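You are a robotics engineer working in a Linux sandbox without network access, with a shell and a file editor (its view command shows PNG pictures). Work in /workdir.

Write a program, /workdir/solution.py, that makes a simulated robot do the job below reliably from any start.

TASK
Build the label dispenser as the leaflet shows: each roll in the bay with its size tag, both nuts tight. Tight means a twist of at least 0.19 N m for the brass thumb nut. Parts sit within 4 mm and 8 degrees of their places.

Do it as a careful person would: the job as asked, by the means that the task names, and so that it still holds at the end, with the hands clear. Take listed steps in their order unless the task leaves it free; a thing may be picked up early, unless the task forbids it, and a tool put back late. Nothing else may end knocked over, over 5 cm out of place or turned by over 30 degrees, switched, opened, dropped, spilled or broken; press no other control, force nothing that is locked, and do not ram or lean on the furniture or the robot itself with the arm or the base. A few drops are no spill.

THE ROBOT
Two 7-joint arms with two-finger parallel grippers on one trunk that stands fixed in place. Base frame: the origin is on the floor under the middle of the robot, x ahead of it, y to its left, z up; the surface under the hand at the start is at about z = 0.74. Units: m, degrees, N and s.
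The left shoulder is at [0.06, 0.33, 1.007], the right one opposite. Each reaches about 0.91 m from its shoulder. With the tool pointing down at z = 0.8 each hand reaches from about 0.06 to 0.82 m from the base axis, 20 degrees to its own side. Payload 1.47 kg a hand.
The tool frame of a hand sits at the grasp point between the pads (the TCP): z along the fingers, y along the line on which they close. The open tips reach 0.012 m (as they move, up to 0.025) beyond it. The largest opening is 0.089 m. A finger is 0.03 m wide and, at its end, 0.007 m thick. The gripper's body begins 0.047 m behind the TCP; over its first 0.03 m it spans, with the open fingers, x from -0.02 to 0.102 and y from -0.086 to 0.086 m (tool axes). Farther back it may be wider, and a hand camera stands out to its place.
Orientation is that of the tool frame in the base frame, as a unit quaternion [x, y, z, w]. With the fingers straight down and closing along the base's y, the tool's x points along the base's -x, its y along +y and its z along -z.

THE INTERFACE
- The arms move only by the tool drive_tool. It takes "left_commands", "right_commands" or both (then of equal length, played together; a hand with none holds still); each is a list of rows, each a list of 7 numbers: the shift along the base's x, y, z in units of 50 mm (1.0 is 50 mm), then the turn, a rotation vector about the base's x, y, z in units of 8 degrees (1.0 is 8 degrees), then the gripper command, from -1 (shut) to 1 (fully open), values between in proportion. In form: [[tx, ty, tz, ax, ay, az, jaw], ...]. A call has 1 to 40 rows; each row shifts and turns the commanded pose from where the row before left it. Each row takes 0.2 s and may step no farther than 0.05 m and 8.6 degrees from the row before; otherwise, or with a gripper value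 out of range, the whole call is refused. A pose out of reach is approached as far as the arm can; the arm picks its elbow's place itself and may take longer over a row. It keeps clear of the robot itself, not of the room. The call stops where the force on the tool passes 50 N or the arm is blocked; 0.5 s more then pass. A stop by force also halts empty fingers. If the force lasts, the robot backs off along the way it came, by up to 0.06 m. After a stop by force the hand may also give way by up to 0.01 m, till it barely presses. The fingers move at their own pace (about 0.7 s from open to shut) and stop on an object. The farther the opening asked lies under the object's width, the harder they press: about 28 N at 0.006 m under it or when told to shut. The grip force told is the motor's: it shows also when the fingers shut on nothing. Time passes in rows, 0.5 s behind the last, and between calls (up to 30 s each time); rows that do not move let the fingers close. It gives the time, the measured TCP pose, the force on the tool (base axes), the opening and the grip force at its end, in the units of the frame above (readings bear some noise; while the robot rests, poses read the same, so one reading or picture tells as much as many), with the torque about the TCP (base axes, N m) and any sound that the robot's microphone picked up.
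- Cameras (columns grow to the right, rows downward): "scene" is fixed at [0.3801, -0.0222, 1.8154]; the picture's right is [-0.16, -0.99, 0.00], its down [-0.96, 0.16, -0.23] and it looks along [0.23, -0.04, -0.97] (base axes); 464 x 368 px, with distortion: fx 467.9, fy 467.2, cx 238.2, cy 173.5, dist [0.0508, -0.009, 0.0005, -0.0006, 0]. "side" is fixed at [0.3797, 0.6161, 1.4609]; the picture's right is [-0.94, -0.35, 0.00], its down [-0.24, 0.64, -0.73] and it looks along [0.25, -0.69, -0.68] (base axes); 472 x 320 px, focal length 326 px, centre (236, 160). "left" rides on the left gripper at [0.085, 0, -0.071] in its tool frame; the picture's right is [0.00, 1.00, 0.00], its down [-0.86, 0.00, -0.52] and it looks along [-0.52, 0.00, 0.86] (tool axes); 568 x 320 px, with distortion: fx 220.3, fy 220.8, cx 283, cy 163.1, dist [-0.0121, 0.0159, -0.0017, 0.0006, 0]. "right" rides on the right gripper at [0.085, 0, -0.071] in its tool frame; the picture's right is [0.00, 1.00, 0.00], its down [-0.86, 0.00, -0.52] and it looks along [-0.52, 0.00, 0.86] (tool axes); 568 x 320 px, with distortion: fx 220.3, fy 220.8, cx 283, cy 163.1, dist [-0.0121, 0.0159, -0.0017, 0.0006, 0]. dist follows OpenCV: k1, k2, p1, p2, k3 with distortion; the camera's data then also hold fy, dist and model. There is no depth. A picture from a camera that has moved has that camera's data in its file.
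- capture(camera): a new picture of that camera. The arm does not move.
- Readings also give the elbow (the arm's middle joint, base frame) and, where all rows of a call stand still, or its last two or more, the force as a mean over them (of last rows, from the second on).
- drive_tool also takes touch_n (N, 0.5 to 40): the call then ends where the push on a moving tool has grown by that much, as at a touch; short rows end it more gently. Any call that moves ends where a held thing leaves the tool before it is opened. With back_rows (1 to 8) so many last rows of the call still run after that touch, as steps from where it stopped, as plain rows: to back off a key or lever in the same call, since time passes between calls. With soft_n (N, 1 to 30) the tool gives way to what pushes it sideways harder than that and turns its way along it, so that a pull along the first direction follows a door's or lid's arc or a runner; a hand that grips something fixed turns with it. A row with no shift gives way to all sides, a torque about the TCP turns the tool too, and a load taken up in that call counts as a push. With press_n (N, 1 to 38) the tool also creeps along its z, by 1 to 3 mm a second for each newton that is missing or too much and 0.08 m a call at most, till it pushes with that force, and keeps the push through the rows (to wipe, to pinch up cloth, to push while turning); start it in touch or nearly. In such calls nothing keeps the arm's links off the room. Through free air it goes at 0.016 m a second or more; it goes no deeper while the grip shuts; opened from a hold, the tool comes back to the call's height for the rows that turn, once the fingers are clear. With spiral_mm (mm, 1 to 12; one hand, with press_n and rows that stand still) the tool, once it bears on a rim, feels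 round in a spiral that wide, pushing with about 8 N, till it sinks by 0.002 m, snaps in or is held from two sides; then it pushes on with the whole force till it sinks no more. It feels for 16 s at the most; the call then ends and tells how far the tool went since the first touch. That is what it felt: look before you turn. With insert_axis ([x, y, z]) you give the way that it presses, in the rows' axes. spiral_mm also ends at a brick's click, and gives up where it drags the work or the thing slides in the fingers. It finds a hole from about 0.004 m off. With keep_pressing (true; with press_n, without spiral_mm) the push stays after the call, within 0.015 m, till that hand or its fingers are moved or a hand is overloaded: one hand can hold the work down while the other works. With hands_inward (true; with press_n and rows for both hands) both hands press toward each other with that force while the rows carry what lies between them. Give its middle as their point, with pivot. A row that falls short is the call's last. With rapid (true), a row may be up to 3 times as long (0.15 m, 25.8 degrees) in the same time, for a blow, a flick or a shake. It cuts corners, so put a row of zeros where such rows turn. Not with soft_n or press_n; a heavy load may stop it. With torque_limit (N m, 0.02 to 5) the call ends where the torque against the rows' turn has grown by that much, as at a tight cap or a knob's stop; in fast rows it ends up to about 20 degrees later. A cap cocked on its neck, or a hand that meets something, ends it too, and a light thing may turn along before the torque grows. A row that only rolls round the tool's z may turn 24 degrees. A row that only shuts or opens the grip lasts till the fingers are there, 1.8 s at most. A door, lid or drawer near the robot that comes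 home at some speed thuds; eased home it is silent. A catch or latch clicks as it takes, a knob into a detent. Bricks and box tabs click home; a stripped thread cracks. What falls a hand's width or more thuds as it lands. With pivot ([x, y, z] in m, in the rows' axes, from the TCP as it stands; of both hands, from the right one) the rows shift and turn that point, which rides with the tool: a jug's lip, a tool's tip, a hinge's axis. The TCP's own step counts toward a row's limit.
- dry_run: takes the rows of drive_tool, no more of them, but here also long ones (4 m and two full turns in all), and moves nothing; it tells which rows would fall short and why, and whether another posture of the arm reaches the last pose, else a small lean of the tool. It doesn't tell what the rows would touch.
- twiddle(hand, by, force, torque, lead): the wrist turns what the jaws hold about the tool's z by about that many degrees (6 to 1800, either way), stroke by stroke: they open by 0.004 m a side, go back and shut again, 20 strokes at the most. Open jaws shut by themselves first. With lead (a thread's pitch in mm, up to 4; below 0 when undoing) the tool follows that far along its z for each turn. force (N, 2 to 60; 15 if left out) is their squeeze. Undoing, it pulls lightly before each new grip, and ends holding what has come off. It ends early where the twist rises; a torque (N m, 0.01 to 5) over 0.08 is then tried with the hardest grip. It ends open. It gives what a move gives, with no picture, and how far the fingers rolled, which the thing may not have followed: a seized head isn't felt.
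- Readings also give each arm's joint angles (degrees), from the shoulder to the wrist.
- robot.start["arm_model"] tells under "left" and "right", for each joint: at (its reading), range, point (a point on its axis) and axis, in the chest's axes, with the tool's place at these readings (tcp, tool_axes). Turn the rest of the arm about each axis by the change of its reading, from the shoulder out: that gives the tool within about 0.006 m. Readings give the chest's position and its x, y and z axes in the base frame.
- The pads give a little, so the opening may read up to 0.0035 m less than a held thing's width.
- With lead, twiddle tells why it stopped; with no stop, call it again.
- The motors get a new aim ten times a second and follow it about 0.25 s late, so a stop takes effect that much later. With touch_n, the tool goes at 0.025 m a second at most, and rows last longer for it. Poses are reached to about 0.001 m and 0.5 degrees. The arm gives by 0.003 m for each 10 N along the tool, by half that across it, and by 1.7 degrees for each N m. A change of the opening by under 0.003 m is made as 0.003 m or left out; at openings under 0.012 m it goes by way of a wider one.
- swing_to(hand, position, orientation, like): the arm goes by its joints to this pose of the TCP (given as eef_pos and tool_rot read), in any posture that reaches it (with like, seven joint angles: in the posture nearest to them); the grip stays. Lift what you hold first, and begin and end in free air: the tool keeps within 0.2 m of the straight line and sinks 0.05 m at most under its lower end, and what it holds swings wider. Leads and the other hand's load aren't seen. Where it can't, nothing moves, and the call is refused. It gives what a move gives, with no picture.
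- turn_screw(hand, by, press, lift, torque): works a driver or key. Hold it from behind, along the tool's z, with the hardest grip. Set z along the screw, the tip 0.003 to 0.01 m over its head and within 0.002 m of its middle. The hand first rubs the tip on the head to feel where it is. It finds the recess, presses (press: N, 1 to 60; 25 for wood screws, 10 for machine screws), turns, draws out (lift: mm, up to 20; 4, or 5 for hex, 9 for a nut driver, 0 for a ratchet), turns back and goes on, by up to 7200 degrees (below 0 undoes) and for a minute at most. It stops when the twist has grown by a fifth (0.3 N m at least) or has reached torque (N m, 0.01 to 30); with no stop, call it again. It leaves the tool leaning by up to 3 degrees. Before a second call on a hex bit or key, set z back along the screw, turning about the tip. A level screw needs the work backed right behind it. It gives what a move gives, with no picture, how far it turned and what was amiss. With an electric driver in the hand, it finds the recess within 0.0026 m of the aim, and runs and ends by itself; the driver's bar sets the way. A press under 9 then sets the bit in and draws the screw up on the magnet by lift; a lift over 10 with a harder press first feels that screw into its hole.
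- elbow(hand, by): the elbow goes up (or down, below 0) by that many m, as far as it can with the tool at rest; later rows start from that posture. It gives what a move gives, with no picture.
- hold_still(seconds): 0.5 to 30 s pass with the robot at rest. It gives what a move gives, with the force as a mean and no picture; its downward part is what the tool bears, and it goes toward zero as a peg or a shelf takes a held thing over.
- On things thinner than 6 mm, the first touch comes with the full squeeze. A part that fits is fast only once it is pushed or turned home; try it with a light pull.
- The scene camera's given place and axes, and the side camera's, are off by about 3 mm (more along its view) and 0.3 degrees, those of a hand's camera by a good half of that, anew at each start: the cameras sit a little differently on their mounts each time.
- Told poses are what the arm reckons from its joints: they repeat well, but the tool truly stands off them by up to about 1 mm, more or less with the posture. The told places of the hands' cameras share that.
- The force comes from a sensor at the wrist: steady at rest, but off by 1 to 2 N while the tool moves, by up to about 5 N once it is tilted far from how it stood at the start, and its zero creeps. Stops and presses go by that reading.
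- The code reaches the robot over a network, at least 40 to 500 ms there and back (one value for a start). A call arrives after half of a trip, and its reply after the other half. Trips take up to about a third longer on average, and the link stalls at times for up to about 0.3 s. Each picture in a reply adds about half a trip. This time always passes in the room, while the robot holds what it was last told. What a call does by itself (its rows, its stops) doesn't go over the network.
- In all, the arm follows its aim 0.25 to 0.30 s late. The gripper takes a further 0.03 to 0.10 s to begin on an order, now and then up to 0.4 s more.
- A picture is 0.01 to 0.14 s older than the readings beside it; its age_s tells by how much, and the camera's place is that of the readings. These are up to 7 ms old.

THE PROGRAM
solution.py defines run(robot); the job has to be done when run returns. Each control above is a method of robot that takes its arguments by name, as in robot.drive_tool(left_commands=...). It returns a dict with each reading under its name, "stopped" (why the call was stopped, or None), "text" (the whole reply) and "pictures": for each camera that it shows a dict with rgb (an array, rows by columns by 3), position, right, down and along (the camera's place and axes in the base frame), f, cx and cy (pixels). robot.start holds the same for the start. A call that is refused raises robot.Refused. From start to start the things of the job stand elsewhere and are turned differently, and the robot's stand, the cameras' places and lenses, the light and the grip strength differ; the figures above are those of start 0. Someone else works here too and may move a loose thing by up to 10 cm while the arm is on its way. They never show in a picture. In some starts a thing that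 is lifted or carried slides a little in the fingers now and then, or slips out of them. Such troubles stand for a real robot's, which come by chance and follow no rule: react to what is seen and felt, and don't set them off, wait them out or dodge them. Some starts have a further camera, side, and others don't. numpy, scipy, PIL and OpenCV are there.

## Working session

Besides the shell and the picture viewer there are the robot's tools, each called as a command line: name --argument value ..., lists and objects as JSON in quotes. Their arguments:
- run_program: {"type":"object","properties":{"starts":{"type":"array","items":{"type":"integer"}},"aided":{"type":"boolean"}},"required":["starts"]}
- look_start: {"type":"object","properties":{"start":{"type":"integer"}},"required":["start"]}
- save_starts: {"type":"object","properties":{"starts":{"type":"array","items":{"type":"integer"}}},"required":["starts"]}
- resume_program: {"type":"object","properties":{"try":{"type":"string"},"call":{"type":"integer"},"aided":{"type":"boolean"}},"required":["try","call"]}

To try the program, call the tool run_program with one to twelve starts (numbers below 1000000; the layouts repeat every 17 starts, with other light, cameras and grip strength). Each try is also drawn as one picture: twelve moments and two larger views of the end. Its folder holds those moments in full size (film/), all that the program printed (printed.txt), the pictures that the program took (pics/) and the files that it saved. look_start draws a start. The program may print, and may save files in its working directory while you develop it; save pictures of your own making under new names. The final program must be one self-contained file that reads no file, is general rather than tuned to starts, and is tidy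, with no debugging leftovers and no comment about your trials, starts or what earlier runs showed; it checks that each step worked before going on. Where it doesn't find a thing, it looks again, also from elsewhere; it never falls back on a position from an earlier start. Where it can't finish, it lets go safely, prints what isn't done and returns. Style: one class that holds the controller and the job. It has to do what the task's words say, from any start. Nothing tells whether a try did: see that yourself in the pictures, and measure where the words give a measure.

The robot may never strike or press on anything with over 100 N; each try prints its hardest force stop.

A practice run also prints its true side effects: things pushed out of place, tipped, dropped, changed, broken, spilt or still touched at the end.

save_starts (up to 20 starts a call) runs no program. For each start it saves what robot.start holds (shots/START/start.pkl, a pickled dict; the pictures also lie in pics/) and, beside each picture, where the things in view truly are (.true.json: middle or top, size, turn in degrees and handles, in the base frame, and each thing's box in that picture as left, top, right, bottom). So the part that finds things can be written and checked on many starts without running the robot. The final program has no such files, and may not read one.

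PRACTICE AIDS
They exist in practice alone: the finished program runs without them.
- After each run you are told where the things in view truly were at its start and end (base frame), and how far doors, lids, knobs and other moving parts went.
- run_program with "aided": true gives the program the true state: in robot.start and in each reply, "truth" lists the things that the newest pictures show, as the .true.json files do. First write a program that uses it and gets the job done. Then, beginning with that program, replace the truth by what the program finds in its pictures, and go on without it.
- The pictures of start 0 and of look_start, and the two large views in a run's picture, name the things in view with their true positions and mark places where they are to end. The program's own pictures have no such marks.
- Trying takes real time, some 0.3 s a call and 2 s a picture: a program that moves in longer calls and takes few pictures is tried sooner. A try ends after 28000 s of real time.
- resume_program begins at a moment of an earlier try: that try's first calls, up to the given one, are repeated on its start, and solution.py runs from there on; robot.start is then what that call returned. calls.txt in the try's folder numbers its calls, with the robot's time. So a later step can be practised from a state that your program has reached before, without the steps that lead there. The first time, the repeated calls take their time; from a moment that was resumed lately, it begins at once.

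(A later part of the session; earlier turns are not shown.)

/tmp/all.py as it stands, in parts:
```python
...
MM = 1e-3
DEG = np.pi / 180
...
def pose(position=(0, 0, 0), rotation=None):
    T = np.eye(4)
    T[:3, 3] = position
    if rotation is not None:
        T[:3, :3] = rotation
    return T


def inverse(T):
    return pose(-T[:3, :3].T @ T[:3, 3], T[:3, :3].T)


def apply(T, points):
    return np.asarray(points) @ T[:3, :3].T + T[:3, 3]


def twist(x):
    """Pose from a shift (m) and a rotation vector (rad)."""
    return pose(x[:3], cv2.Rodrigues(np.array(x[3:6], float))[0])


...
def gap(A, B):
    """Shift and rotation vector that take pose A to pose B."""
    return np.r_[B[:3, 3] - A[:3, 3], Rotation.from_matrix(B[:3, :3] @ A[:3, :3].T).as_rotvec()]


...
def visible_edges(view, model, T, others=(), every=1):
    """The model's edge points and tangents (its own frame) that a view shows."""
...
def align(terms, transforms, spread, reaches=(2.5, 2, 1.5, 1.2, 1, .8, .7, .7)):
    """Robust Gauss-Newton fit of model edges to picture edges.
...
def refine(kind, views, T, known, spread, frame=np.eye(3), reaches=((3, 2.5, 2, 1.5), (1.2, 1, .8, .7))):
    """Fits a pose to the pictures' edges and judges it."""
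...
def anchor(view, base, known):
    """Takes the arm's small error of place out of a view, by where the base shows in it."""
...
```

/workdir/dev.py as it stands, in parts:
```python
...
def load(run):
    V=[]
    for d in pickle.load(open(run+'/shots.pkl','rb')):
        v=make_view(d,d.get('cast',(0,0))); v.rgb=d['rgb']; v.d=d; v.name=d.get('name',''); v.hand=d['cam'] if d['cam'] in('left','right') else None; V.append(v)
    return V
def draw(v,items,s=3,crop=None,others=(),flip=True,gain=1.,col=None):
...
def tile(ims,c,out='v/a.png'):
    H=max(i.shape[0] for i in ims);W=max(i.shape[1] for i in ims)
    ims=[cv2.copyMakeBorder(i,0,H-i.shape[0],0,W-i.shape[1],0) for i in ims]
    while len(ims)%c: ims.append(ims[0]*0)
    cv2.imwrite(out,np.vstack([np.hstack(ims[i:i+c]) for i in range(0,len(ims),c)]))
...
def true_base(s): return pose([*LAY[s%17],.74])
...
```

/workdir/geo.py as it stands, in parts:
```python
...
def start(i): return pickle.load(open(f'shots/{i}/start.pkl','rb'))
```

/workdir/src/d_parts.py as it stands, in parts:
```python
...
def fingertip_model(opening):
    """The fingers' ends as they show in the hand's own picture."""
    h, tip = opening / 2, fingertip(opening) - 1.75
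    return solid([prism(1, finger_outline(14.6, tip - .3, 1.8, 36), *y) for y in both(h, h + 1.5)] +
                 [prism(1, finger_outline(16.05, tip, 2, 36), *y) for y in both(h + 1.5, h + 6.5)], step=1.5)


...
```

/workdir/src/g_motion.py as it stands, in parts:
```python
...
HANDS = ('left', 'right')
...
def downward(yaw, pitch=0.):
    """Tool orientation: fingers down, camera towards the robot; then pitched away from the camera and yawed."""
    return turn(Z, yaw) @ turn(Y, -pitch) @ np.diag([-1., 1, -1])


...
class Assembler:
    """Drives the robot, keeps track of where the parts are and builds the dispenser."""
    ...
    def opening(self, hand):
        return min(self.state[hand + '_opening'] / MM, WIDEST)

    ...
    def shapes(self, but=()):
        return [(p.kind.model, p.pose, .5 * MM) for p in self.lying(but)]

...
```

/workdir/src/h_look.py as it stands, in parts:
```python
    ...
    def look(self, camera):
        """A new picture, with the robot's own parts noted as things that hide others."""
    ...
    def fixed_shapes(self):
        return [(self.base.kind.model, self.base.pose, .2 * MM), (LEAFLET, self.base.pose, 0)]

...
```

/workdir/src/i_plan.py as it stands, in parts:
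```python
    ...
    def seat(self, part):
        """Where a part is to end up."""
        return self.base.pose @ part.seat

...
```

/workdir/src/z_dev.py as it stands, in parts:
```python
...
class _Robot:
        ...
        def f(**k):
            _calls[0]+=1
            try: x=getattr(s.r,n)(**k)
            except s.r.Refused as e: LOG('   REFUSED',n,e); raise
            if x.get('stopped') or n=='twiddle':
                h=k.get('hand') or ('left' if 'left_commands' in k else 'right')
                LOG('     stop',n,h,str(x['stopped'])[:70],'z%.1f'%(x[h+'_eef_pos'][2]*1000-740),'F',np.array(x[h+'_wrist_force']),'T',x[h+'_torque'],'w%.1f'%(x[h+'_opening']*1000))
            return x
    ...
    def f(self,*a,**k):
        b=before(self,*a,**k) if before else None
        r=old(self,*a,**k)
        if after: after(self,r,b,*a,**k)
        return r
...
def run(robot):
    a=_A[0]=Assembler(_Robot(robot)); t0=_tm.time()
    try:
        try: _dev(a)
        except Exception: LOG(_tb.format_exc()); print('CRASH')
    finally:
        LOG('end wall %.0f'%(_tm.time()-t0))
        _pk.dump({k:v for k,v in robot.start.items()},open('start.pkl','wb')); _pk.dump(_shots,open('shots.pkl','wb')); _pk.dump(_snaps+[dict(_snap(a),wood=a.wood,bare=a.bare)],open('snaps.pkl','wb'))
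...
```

```bash
cd /workdir && cut -c1-170 runs/014_start5/log.txt | head -110; tail -1 runs/014_start5/log.txt; du -sh runs/014_start5; df -h /workdir | tail -1
```

```text
c19   p7   t  34 cpu   7 base [499.6  -0.2 740.3] -0.10
c40   p17  t  61 cpu  61   search M tag False False
c51   p22  t 107 cpu  75   search M tag False False
c67   p27  t 138 cpu  80   search M tag False False
c67   p27  t 138 cpu  83 survey done 18
c67   p27  t 138 cpu  83 ===== 0 cheek
c71   p29  t 149 cpu  83   locate cheek e0.77 c0.82 s1.2 [ 385.8 -201.4  775.4] axis [-0.  -0.1 10. ] moved 4.9
c71   p29  t 149 cpu  84   plan cheek left 0.3 tilt 0/0 16 16 
c79   p30  t 163 cpu  84    lower short 1.1 F [-0.5 -0.2  0.5]
c81   p30  t 166 cpu  84   picked w3.8 hover e0.58 c0.54 s0.4 [0.  0.5 2.8] mm [-2.7  0.1 -0.2] deg
c88   p32  t 182 cpu  85   hold 3.0 [-0.8 -0.2 -2.8] mm [ 0.  -0.  -0.1] deg
c93   p34  t 186 cpu  85   hold 0.4 [ 0.1 -0.  -0.2] mm [-0.1 -0.  -0.2] deg
c100  p34  t 193 cpu  85      stop drive_tool left stopped in row 5 (left hand): the force on the tool changed by as much z61.8 F [0.1 0.1 1.1] T [0.04, -0.03, -0.03] w3.
c100  p34  t 195 cpu  85    lower short 1.4 F [0.1 0.1 1.1]
c104  p36  t 198 cpu  85   sits True e0.85 c0.87 s1.0 [0.6 0.  0.3] mm [-0.3  0.   0.2] deg
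c104  p36  t 198 cpu  85 ===== 1 cheek
c108  p38  t 204 cpu  86   locate cheek e0.79 c0.54 s1.1 [ 384.1 -248.8  776.3] axis [-0.   0.1 10. ] moved 3.8
c108  p38  t 204 cpu  86   plan cheek left 0.2 tilt 0/0 16 16 
c118  p39  t 221 cpu  87   picked w3.8 hover e0.83 c0.52 s0.4 [-1.   2.5 -1.4] mm [0.  0.  0.5] deg
c125  p41  t 232 cpu  87   hold 1.3 [ 1.1 -0.3  0.1] mm [-0.1  0.  -0. ] deg
c131  p41  t 240 cpu  87    lower short 1.6 F [0.1 0.4 3.2]
c135  p43  t 244 cpu  88   sits True e0.83 c0.77 s1.0 [0.5 0.3 0. ] mm [-0.4 -0.4  0.1] deg
c135  p43  t 244 cpu  88 ===== 2 roller
c140  p45  t 251 cpu  88   locate roller e0.76 c0.51 s6.7 [ 458.9 -397.6  766.4] axis [10.  0. -0.] moved 2.8
c140  p45  t 251 cpu  88   plan roller right 0.4 tilt 0/0 28 28 
c150  p46  t 269 cpu  89   picked w16.1 hover e0.67 c0.69 s2.7 [ 2.4 -0.2  0.1] mm [-0.  0. -0.] deg
c162  p48  t 289 cpu  89   hold 4.0 [ 0.6 -1.  -3.4] mm [-0.  -0.  -0.2] deg
c165  p50  t 291 cpu  90   hold 0.8 [-0.2  0.1  0.7] mm [-0.  0.  0.] deg
c174  p52  t 304 cpu  90   sits False e0.68 c0.62 s5.6 [-0.4  0.8  4.2] mm [ 1.6 -0.  -0. ] deg
c181  p54  t 316 cpu  91   locate roller e0.63 c0.65 s6.2 [555.2   1.  773.1] axis [ 0.  10.   0.2] moved 2.4
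c181  p54  t 316 cpu  91   sits False e0.73 c0.61 s6.2 [-1.1 -0.6 -3.5] mm [ 0.  -0.  -0.2] deg
c181  p54  t 316 cpu  91   plan roller right 0.8 tilt 14/14 28 28 
c194  p55  t 340 cpu  92   picked w15.7 hover e0.81 c0.67 s2.6 [ 0.9  0.6 -0.5] mm [-0.   0.  -0.4] deg
c201  p57  t 351 cpu  92   hold 4.0 [0.3 0.5 3.5] mm [-0.  -0.  -0.2] deg
c206  p59  t 355 cpu  93   hold 0.3 [-0.   0.2  0.2] mm [0. 0. 0.] deg
c213  p59  t 365 cpu  93    lower short 1.3 F [-0.8  0.7  1.7]
c217  p61  t 369 cpu  93   sits True e0.89 c0.65 s4.8 [0.8 0.8 0.1] mm [ 0.3 -0.  -0.1] deg
c217  p61  t 369 cpu  93 ===== 3 roller
c223  p63  t 377 cpu  93   locate roller e0.73 c0.53 s6.9 [ 459.8 -348.3  765.1] axis [10.  0.  0.] moved 3.2
c223  p63  t 377 cpu  94   plan roller right 0.3 tilt 0/0 28 28 
c233  p64  t 395 cpu  94   picked w15.7 hover e0.75 c0.58 s2.7 [ 0. -0. -0.] mm [ 0.  0. -0.] deg
c241  p66  t 407 cpu  95   hold 2.1 [ 0.8  0.1 -0.3] mm [ 0.5 -0.  -0.1] deg
c246  p68  t 411 cpu  95   hold 0.4 [-0.  -0.2  0. ] mm [ 0.  -0.  -0.1] deg
c252  p68  t 421 cpu  95    lower short 1.9 F [-1.4 -0.7  3.8]
c256  p70  t 425 cpu  95   sits True e0.80 c0.63 s5.4 [0.4 1.  0.3] mm [-0.1  0.  -0. ] deg
c256  p70  t 425 cpu  95 ===== 4 divider
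c261  p72  t 431 cpu  96   locate divider e0.80 c0.91 s1.2 [ 534.7 -204.   775.8] axis [ 0.  0. 10.] moved 3.9
c261  p72  t 431 cpu  96   plan divider right 0.3 tilt 0/0 16 16 
c271  p73  t 444 cpu  96   picked w3.8 hover e0.85 c0.81 s0.5 [ 0.1 -0.2 -0.1] mm [-0.  0.  0.] deg
c280  p75  t 462 cpu  97   hold 1.9 [-0.9 -1.4 -0.4] mm [ 0.2 -0.   0. ] deg
c286  p75  t 471 cpu  97    lower short 2.0 F [-0.1 -2.1  2.5]
c290  p77  t 475 cpu  97   sits True e0.87 c0.81 s1.1 [ 0.   0.5 -0. ] mm [ 0.5  0.1 -0.1] deg
c290  p77  t 475 cpu  97 ===== 5 divider
c297  p79  t 483 cpu  98   locate divider e0.86 c0.87 s1.3 [ 535.  -294.6  776.2] axis [ 0.   0.1 10. ] moved 6.8
c297  p79  t 483 cpu  98   plan divider right 0.2 tilt 0/0 16 16 
c307  p80  t 498 cpu  98   picked w3.8 hover e0.87 c0.93 s0.5 [-0.1 -0.3 -0. ] mm [-0.  -0.  -0.1] deg
c314  p82  t 507 cpu  98   hold 1.8 [-0.7 -1.4 -0.4] mm [ 0.1 -0.  -0.1] deg
c317  p82  t 510 cpu  98      stop drive_tool right stopped in row 8 (right hand): the force on the tool changed by as muc z78.0 F [-0.4 -0.1  0.4] T [-0.03, -0.06, 0.0] 
c317  p82  t 512 cpu  98    lower short 12.5 F [-0.4 -0.1  0.4]
c320  p84  t 514 cpu  99   hold 0.5 [ 0.2 -0.3 -0.2] mm [0.1 0.  0.1] deg
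c326  p84  t 521 cpu  99      stop drive_tool right stopped in row 5 (right hand): the force on the tool changed by as muc z67.4 F [-0.4 -1.   0.9] T [-0.1, -0.01, 0.0] w
c326  p84  t 523 cpu  99    lower short 1.6 F [-0.4 -1.   0.9]
c330  p86  t 527 cpu  99   sits True e0.87 c0.85 s1.1 [ 0.4 -0.9 -0.6] mm [ 0.1 -0.2 -0.1] deg
c330  p86  t 527 cpu  99 ===== 6 divider
c336  p88  t 536 cpu  99   locate divider e0.83 c0.88 s1.3 [ 534.7 -250.8  775.9] axis [ 0.   0.1 10. ] moved 6.0
c336  p88  t 536 cpu  99   plan divider right 0.2 tilt 0/0 16 16 
c346  p89  t 550 cpu 100   picked w3.8 hover e0.92 c0.93 s0.5 [-0.2 -0.3  0.3] mm [-0.  -0.  -0.2] deg
c353  p91  t 558 cpu 100   hold 3.5 [-0.6 -1.6 -1.8] mm [ 0.1  1.  -0.1] deg
c358  p93  t 561 cpu 101   hold 0.6 [0.  0.3 0.2] mm [0.2 0.  0.1] deg
c365  p93  t 568 cpu 101      stop drive_tool right stopped in row 8 (right hand): the force on the tool changed by as muc z77.5 F [-0.6 -0.1  0.7] T [-0.03, -0.03, -0.01
c365  p93  t 571 cpu 101    lower short 11.2 F [-0.6 -0.1  0.7]
c368  p95  t 573 cpu 101   hold 0.3 [ 0.  -0.1 -0.1] mm [0.1 0.  0. ] deg
c371  p95  t 575 cpu 101      stop drive_tool right stopped in row 8 (right hand): the force on the tool changed by as muc z77.4 F [-0.6  0.   0.9] T [-0.05, -0.02, -0.02
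c371  p95  t 578 cpu 101    lower short 11.0 F [-0.6  0.   0.9]
c374  p97  t 580 cpu 101   hold 0.2 [ 0.   0.1 -0. ] mm [0.1 0.  0. ] deg
c382  p97  t 591 cpu 101    lower short 1.1 F [-1.2  0.3  5. ]
c386  p99  t 595 cpu 102   sits True e0.84 c0.91 s1.1 [-0.5 -1.1  0.3] mm [ 0.7  0.2 -0.1] deg
c386  p99  t 595 cpu 102 ===== 7 silver strip
c392  p101 t 607 cpu 102   locate silver strip e0.90 c0.83 s1.4 [310.3  -0.9 759.4] axis [ 0.1  0.  10. ] moved 2.4
c392  p101 t 607 cpu 103   plan silver strip left 1.5 tilt 14/14 30 30 
c405  p102 t 630 cpu 103   picked w17.8 hover e0.94 c0.62 s0.4 [-0.  -0.1 -0.1] mm [ 0. -0. -0.] deg
c413  p104 t 644 cpu 104   hold 1.9 [-0.1  0.6 -1.3] mm [ 0.   0.1 -0.1] deg
c421  p104 t 653 cpu 104      stop drive_tool left stopped in row 5 (left hand): the force on the tool changed by as much z47.3 F [ 0.8 -0.2  0.9] T [0.01, 0.08, 0.02] w1
c421  p104 t 655 cpu 104    lower short 2.2 F [ 0.8 -0.2  0.9]
c425  p106 t 659 cpu 104   sits True e0.87 c0.86 s0.9 [0.6 0.  0.8] mm [0.  1.8 0.1] deg
c425  p106 t 659 cpu 104 ===== 8 red strip
c432  p108 t 671 cpu 105   locate red strip e0.92 c0.99 s1.4 [360.1  -1.1 759.1] axis [-0. -0. 10.] moved 2.0
c432  p108 t 671 cpu 105   plan red strip left 0.7 tilt 0/0 30 30 
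c443  p109 t 691 cpu 105   picked w17.8 hover e0.95 c0.98 s0.4 [ 0. -0.  0.] mm [ 0. -0. -0.] deg
c451  p111 t 702 cpu 106   hold 2.3 [ 0.1  1.2 -1.7] mm [-0.  -0.1 -0.1] deg
c454  p113 t 704 cpu 107   hold 0.9 [-0.2  0.7  0. ] mm [-0.  -0.1 -0. ] deg
c466  p115 t 718 cpu 107   sits False e0.89 c0.99 s1.0 [ 0.5 -0.7  0.4] mm [ 0.3 -7.2  0.1] deg
c473  p117 t 732 cpu 107   locate red strip e0.83 c0.99 s1.3 [442.2  -1.4 769.2] axis [-0.4  0.  10. ] moved 15.2
c473  p117 t 732 cpu 107   sits False e0.84 c0.99 s1.3 [-0.4 -1.3  2.9] mm [-0.2 -0.8  0.1] deg
c473  p117 t 732 cpu 108   plan red strip left 0.6 tilt 0/0 30 30 
c483  p118 t 752 cpu 108   SETBACK <run_path>.Setback: the fingers miss the red strip | e0.59 c0.98 s0.4
c484  p118 t 754 cpu 108 ===== 8 red strip
c491  p120 t 765 cpu 109   locate red strip e0.82 c0.99 s1.3 [441.4  -2.1 769.6] axis [ 0. -0. 10.] moved 3.6
c491  p120 t 765 cpu 109   sits False e0.83 c0.99 s1.3 [-1.2 -2.   3.3] mm [0.1 0.4 0.1] deg
c491  p120 t 765 cpu 109   plan red strip left 4.6 tilt 0/0 30 30 
c504  p121 t 788 cpu 110   SETBACK <run_path>.Setback: the fingers miss the red strip | e0.86 c0.98 s0.4
c505  p121 t 790 cpu 110 ===== 8 red strip
c512  p123 t 802 cpu 110   locate red strip e0.83 c0.99 s1.3 [443.3  -2.2 769.8] axis [ 0.1 -0.  10. ] moved 2.5
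c512  p123 t 802 cpu 111   sits False e0.83 c0.99 s1.3 [ 0.7 -2.1  3.5] mm [0.  0.9 0.1] deg
c512  p123 t 802 cpu 111   plan red strip right 8.6 tilt 0/0 30 30 
c520  p124 t 816 cpu 111   SETBACK <run_path>.Setback: the fingers miss the red strip | e0.45 c0.98 s0.3
c521  p124 t 818 cpu 111 ===== 8 red strip
c526  p126 t 824 cpu 112   locate red strip e0.88 c0.99 s1.3 [443.1  -2.  769.7] axis [-0. -0. 10.] moved 3.0
c526  p126 t 824 cpu 112   sits False e0.89 c0.99 s1.3 [ 0.5 -1.9  3.5] mm [ 0.1 -0.2  0.1] deg
c526  p126 t 824 cpu 113   plan red strip right 12.6 tilt 0/0 30 30 
c611  p139 t 966 cpu 119 end wall 943
88M	runs/014_start5
/dev/vda        252G  2.5G   79G   4% /
```

```bash
cd /workdir && cat >> dev.py <<'E'
class Run:
    """a full try: state and view at each picture"""
    def __init__(s,run):
        if not run.startswith('runs'): run=glob.glob('runs/%s*'%run)[0]
        s.shots=pickle.load(open(run+'/shots.pkl','rb')); s.start=pickle.load(open(run+'/start.pkl','rb')); s.snaps=pickle.load(open(run+'/snaps.pkl','rb'))
        s.n=int(run.split('start')[-1]); s.a=Assembler(s); s.final=s.snaps[-1]
    def capture(s,camera): return {'pictures':{camera:s.pic}}
    def at(s,i):
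        d=s.shots[i]; a=s.a; n=d['snap']
        for h in HANDS:
            a.state[h+'_eef_pos']=d['tools'][h][:3,3]; a.state[h+'_tool_rot']=Rotation.from_matrix(d['tools'][h][:3,:3]).as_quat()
            a.state[h+'_joint angles']=d['joints'][h]; a.state[h+'_opening']=d['openings'][h]*MM
        m=n if i>6 else s.final
        a.base.pose=m['base']; a.table=m['table']; a.mount=dict(m['mount']); a.cast=dict(s.final['cast']); a.jaw=dict(n['jaw'])
        for p,x in zip(a.parts,n['parts']): p.pose,p.hold,p.done=x
        a.held={h:None if k is None else a.parts[k] for h,k in n['held'].items()}
        return a
    def view(s,i):
        a=s.at(i); d=s.shots[i]; s.pic=dict(d,rgb=cv2.imdecode(d['rgb'],1))
        v=a.look(d['cam']); v.rgb=s.pic['rgb']; v.hand=d['cam'] if d['cam']!='scene' else None; v.d=d; v.index=i
        return v
def G(A,B):
    e=gap(A,B); return '%s mm %s deg'%(e[:3]*1000,e[3:]/DEG)
def F(f): return 'e%.2f c%.2f s%.1f'%(f.edges,f.colour,f.seen)
E
cat > t36.py <<'E'
from dev import *
R=Run('014_start5'); ims=[]
print({h:gap(np.eye(4),R.final['mount'][h])*1000 for h in HANDS})
for i in (80,81,115,116):
    v=R.view(i); a=R.a; p=next((p for p in a.held.values() if p),a.parts[8])
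    parts=[(q.kind.model,q.pose,1.5*MM) for q in a.parts if q.pose is not None]
    o=v.pose; anchor(v,a.base,parts); print(i,v.camera,G(o,v.pose))
    ims.append(draw(v,[(a.base.kind.model,a.base.pose),(p.kind.model,p.pose)],s=3,crop=(p.pose[:3,3] if i<100 else apply(p.pose,[.1,0,0]),300,200),others=[x for x in parts if x[1] is not p.pose],gain=1.5))
tile(ims,2)
E
export OMP_NUM_THREADS=1 OPENBLAS_NUM_THREADS=1; python t36.py; sed -n 478,484p runs/014_start5/calls.txt | cut -c1-250
```

```text
{'left': array([0.78, 2.2 , 1.24, 0.46, 2.5 , 1.42]), 'right': array([ 0.03,  2.99,  3.59,  1.68, -3.79, -5.65])}
80 left [-0.04 -0.06  0.32] mm [-0.07  0.   -0.03] deg
81 right [ 0.24  0.79 -0.15] mm [ 0.04 -0.04 -0.04] deg
115 right [-0.34  0.15 -0.01] mm [ 0.04  0.05 -0.02] deg
116 right [0.35 0.09 0.01] mm [ 0.02 -0.05  0.  ] deg
478 743.3 s capture
479 744.6 s drive_tool
480 747.7 s drive_tool
481 749.3 s drive_tool
482 750.6 s drive_tool
483 751.6 s drive_tool
484 753.7 s drive_tool
```

View /workdir/v/a.png

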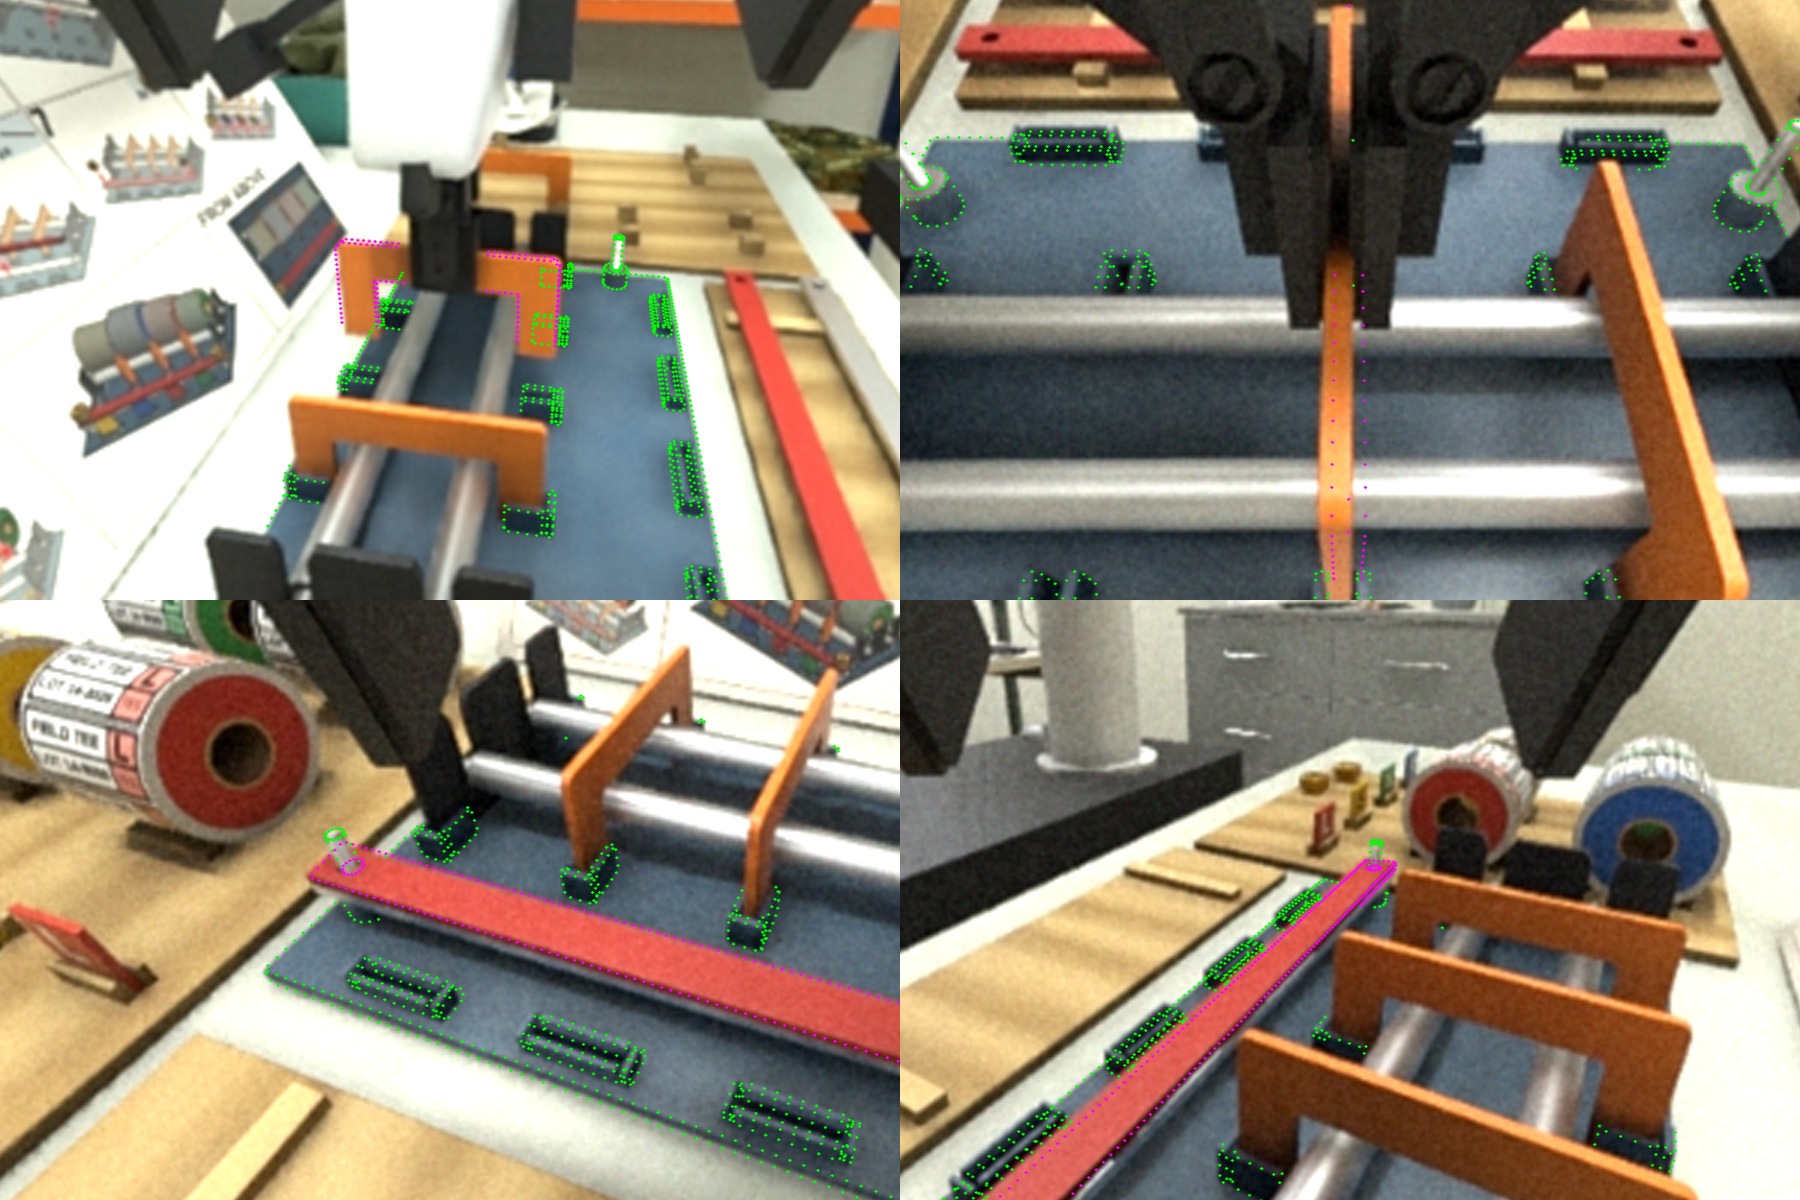

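```bash
cd /workdir && cat > t37.py <<'E'
from dev import *
R=Run('014_start5'); ims=[]
for i,k in ((83,5),(85,5),(96,6),(98,6)):
    v=R.view(i); a=R.a; p=a.parts[k]
    parts=[(q.kind.model,q.pose,1.5*MM) for q in a.parts if q.pose is not None]
    o=v.pose; anchor(v,a.base,parts); print(i,v.camera,G(o,v.pose))
    T=p.pose if p.hold is not None else a.seat(p)
    f=refine(p.kind,[v],T,a.shapes([p])+a.fixed_shapes(),[.1*MM,1*MM,.1*MM,.01*DEG,.01*DEG,.01*DEG]); print('   ',F(f),G(a.seat(p),f.pose))
    for dx in (-.047,.047):
        c=apply(a.seat(p),[dx,0,-.014])
        ims.append(draw(v,[(a.base.kind.model,a.base.pose),(p.kind.model,T)],s=7,crop=(c,64,64),others=[x for x in parts if x[1] is not p.pose],gain=2.2))
tile(ims,4)
E
export OMP_NUM_THREADS=1 OPENBLAS_NUM_THREADS=1; python t37.py
```

```text
83 right [ 0.24  0.54 -0.02] mm [ 0.05 -0.05 -0.04] deg
    e0.91 c0.61 s0.3 [-0.01 -0.25 41.57] mm [  -0.18    0.04 -179.95] deg
85 right [ 0.28  0.67 -0.21] mm [ 0.04 -0.05 -0.03] deg
    e0.95 c0.91 s0.5 [-0.01 -0.97  0.01] mm [ 0.  0. -0.] deg
96 right [-0.01  0.73 -0.56] mm [ 0.02 -0.06 -0.02] deg
    e0.87 c0.64 s0.4 [ 0.28  0.69 41.67] mm [   0.09    0.04 -179.71] deg
98 right [ 0.02  0.69 -0.38] mm [ 0.04 -0.05 -0.02] deg
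    e0.89 c0.91 s0.5 [-0.02 -1.37  0.02] mm [ 0. -0. -0.] deg
```

View /workdir/v/a.png

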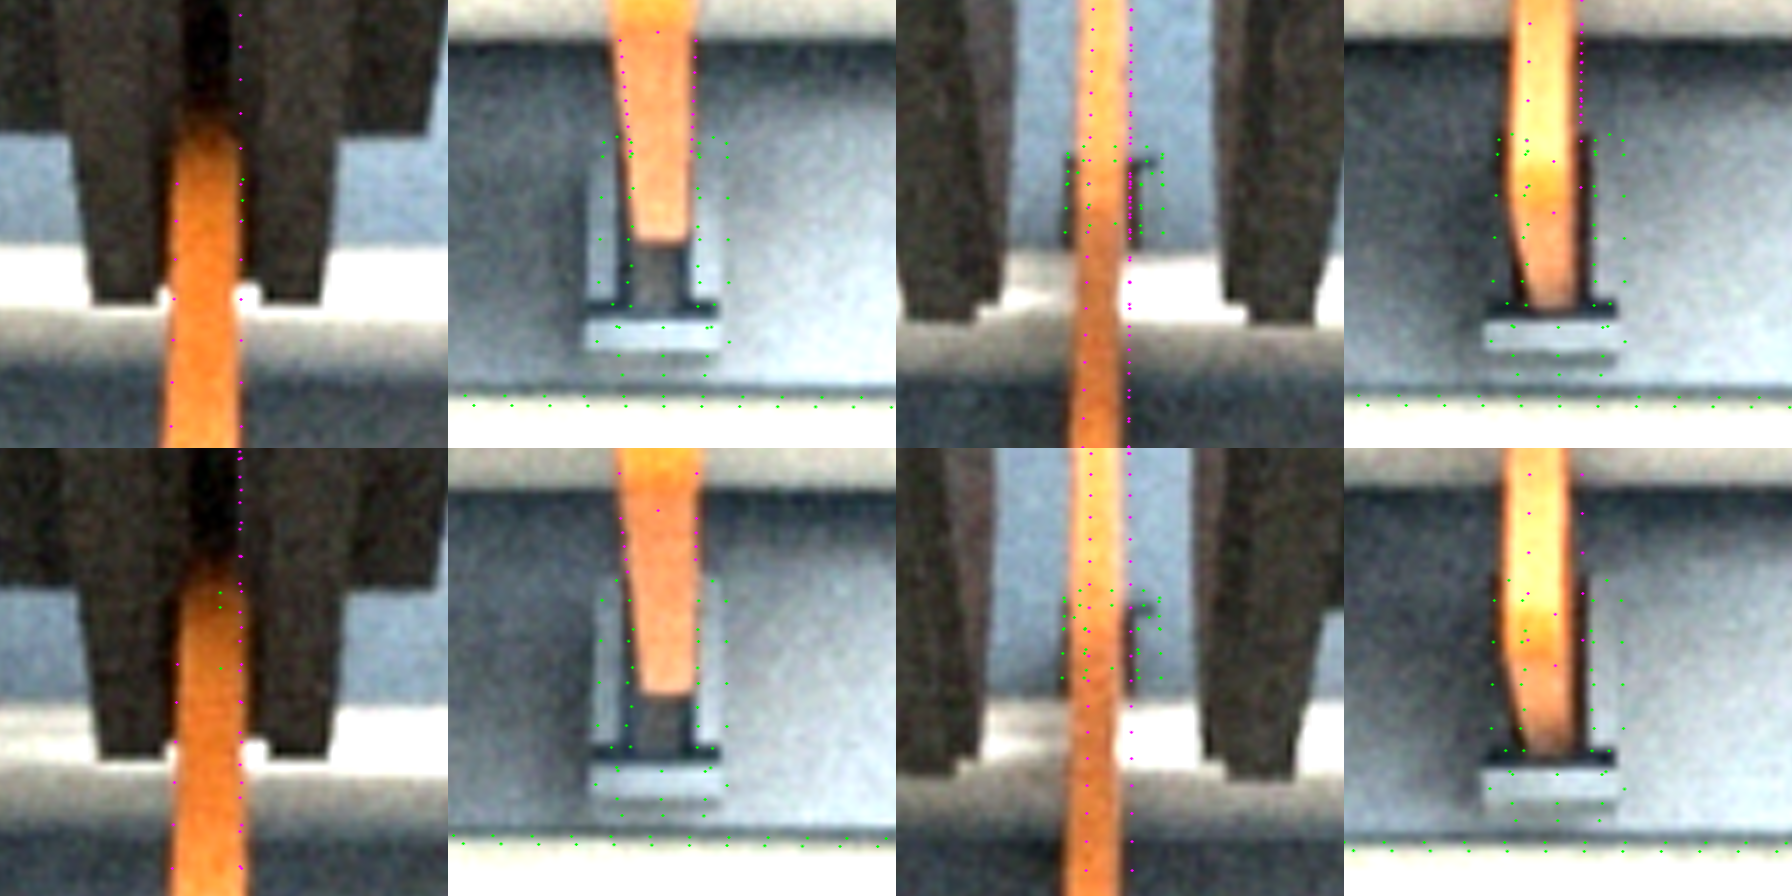

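```bash
cd /workdir && cat > t38.py <<'E'
from dev import *
R=Run('014_start5')
for cam in ('right','left'):
  print(cam,gap(np.eye(4),R.final['mount'][cam])*np.r_[[1000]*3,[1/DEG]*3])
  for i,d in enumerate(R.shots[:116]):
    if d['cam']!=cam or not(i<7 or d['snap']['held'][cam] is not None): continue
    v=R.view(i); a=R.a; B=true_base(5)
    parts=[(q.kind.model,q.pose,1.5*MM) for q in a.parts if q.pose is not None]
    pts,tan=visible_edges(v,a.base.kind.model,B,parts,1)
    out=[]
    P=v.pose
    x,C,s=align([(v,pts,tan)],lambda x:[inverse(P@twist(x))@B],[2*MM]*3+[.5*DEG]*3,(3,2.5,2,1.5,1.2,1,.8,.7,.7))
    m=inverse(v.told)@P@twist(x)
    print(i,len(pts),'%.2f'%s[0],G(np.eye(4),m),'sd',np.sqrt(np.diag(C))*np.r_[[1000]*3,[1/DEG]*3],'yaw',np.round(gap(pose(rotation=downward(0)),v.tool)[5]/DEG))
E
export OMP_NUM_THREADS=1 OPENBLAS_NUM_THREADS=1; python t38.py
```

```text
right [ 0.03  2.99  3.59  0.1  -0.22 -0.32]
1 1395 0.76 [-0.69  1.89  3.34] mm [-0.17  0.02 -0.29] deg sd [0.31 0.3  0.11 0.08 0.06 0.04] yaw 0.0
2 1310 0.72 [-2.01  3.09  4.06] mm [ 0.34 -0.03 -0.28] deg sd [0.34 0.43 0.14 0.1  0.07 0.04] yaw -180.0
3 1253 0.70 [-1.6   2.22  4.37] mm [ 0.02 -0.1  -0.43] deg sd [0.38 0.31 0.18 0.06 0.06 0.08] yaw 97.0
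47 626 0.62 [-1.15  1.77  3.72] mm [ 0.24  0.12 -0.36] deg sd [0.45 0.36 0.26 0.12 0.13 0.07] yaw -90.0
49 626 0.62 [-1.31  1.77  3.66] mm [ 0.23  0.16 -0.32] deg sd [0.44 0.35 0.24 0.12 0.13 0.07] yaw -90.0
56 628 0.60 [-2.07  1.64  2.91] mm [ 0.1   0.33 -0.16] deg sd [0.38 0.28 0.21 0.1  0.11 0.08] yaw -90.0
58 627 0.62 [-1.43  1.67  3.07] mm [ 0.18  0.18 -0.3 ] deg sd [0.38 0.29 0.21 0.1  0.11 0.07] yaw -89.0
65 580 0.63 [-1.98  1.72  3.97] mm [ 0.2   0.43 -0.3 ] deg sd [0.46 0.34 0.13 0.11 0.12 0.07] yaw -90.0
67 579 0.66 [-1.69  1.89  3.94] mm [ 0.23  0.37 -0.34] deg sd [0.46 0.34 0.13 0.11 0.12 0.06] yaw -90.0
74 744 0.63 [-1.39  5.17  3.17] mm [ 0.99 -0.14 -0.2 ] deg sd [0.37 0.5  0.22 0.13 0.09 0.05] yaw 180.0
81 783 0.69 [-2.28  1.62  3.46] mm [ 0.08 -0.03 -0.3 ] deg sd [0.27 0.3  0.11 0.08 0.06 0.03] yaw 180.0
83 789 0.70 [-2.6   1.31  3.74] mm [ 0.05 -0.   -0.32] deg sd [0.28 0.31 0.11 0.09 0.07 0.04] yaw 180.0
90 627 0.67 [-2.09  2.23  3.83] mm [ 0.27 -0.02 -0.27] deg sd [0.33 0.34 0.18 0.1  0.08 0.04] yaw 180.0
92 633 0.73 [-2.08  2.24  3.96] mm [ 0.19 -0.02 -0.28] deg sd [0.33 0.34 0.19 0.1  0.08 0.04] yaw -180.0
94 644 0.69 [-2.22  2.09  3.85] mm [ 0.18 -0.01 -0.27] deg sd [0.33 0.35 0.19 0.1  0.08 0.04] yaw -180.0
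96 656 0.73 [-2.2   2.14  3.96] mm [ 0.21  0.01 -0.26] deg sd [0.33 0.35 0.19 0.1  0.08 0.04] yaw -180.0
left [0.78 2.2  1.24 0.03 0.14 0.08]
4 1394 0.74 [0.92 1.64 0.8 ] mm [-0.06  0.1  -0.07] deg sd [0.32 0.3  0.11 0.08 0.06 0.04] yaw -0.0
5 1314 0.73 [1.14 3.04 1.96] mm [0.4  0.15 0.  ] deg sd [0.35 0.43 0.14 0.1  0.07 0.04] yaw -180.0
6 1247 0.69 [0.4  2.12 1.41] mm [0.02 0.36 0.14] deg sd [0.39 0.31 0.18 0.06 0.07 0.08] yaw -96.0
30 664 0.61 [1.06 2.06 2.07] mm [ 0.18  0.28 -0.04] deg sd [0.29 0.32 0.26 0.1  0.1  0.06] yaw 180.0
32 658 0.70 [1.27 1.14 1.47] mm [0.05 0.2  0.07] deg sd [0.29 0.29 0.26 0.1  0.1  0.06] yaw -180.0
39 650 0.65 [1.52 1.82 1.74] mm [ 0.34 -0.01 -0.02] deg sd [0.28 0.27 0.27 0.09 0.1  0.06] yaw 180.0
102 276 0.70 [1.28 1.66 0.89] mm [ 0.16  0.19 -0.17] deg sd [0.42 0.52 0.2  0.2  0.14 0.13] yaw 89.0
109 277 0.74 [1.07 1.41 0.74] mm [ 0.06  0.17 -0.01] deg sd [0.49 0.67 0.26 0.25 0.17 0.11] yaw 90.0
111 274 0.64 [1.1  2.   1.32] mm [ 0.27  0.14 -0.05] deg sd [0.55 0.75 0.3  0.27 0.19 0.12] yaw 90.0
```

```bash
cd /workdir && cat > t39.py <<'E'
from dev import *
R=Run('014_start5'); ims=[]
for i in (1,2,3,4):
    v=R.view(i); a=R.a; v.blockers=[]
    print(v.d['openings'])
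    ims.append(draw(v,[(fingertip_model(a.opening(v.camera)),v.tool)],s=3,crop=(120,160,450,320),gain=2.))
tile(ims,2)
E
export OMP_NUM_THREADS=1 OPENBLAS_NUM_THREADS=1; python t39.py
```

```text
{'left': 88.9, 'right': 88.9}
{'left': 88.9, 'right': 88.9}
{'left': 88.9, 'right': 88.9}
{'left': 88.9, 'right': 88.9}
```

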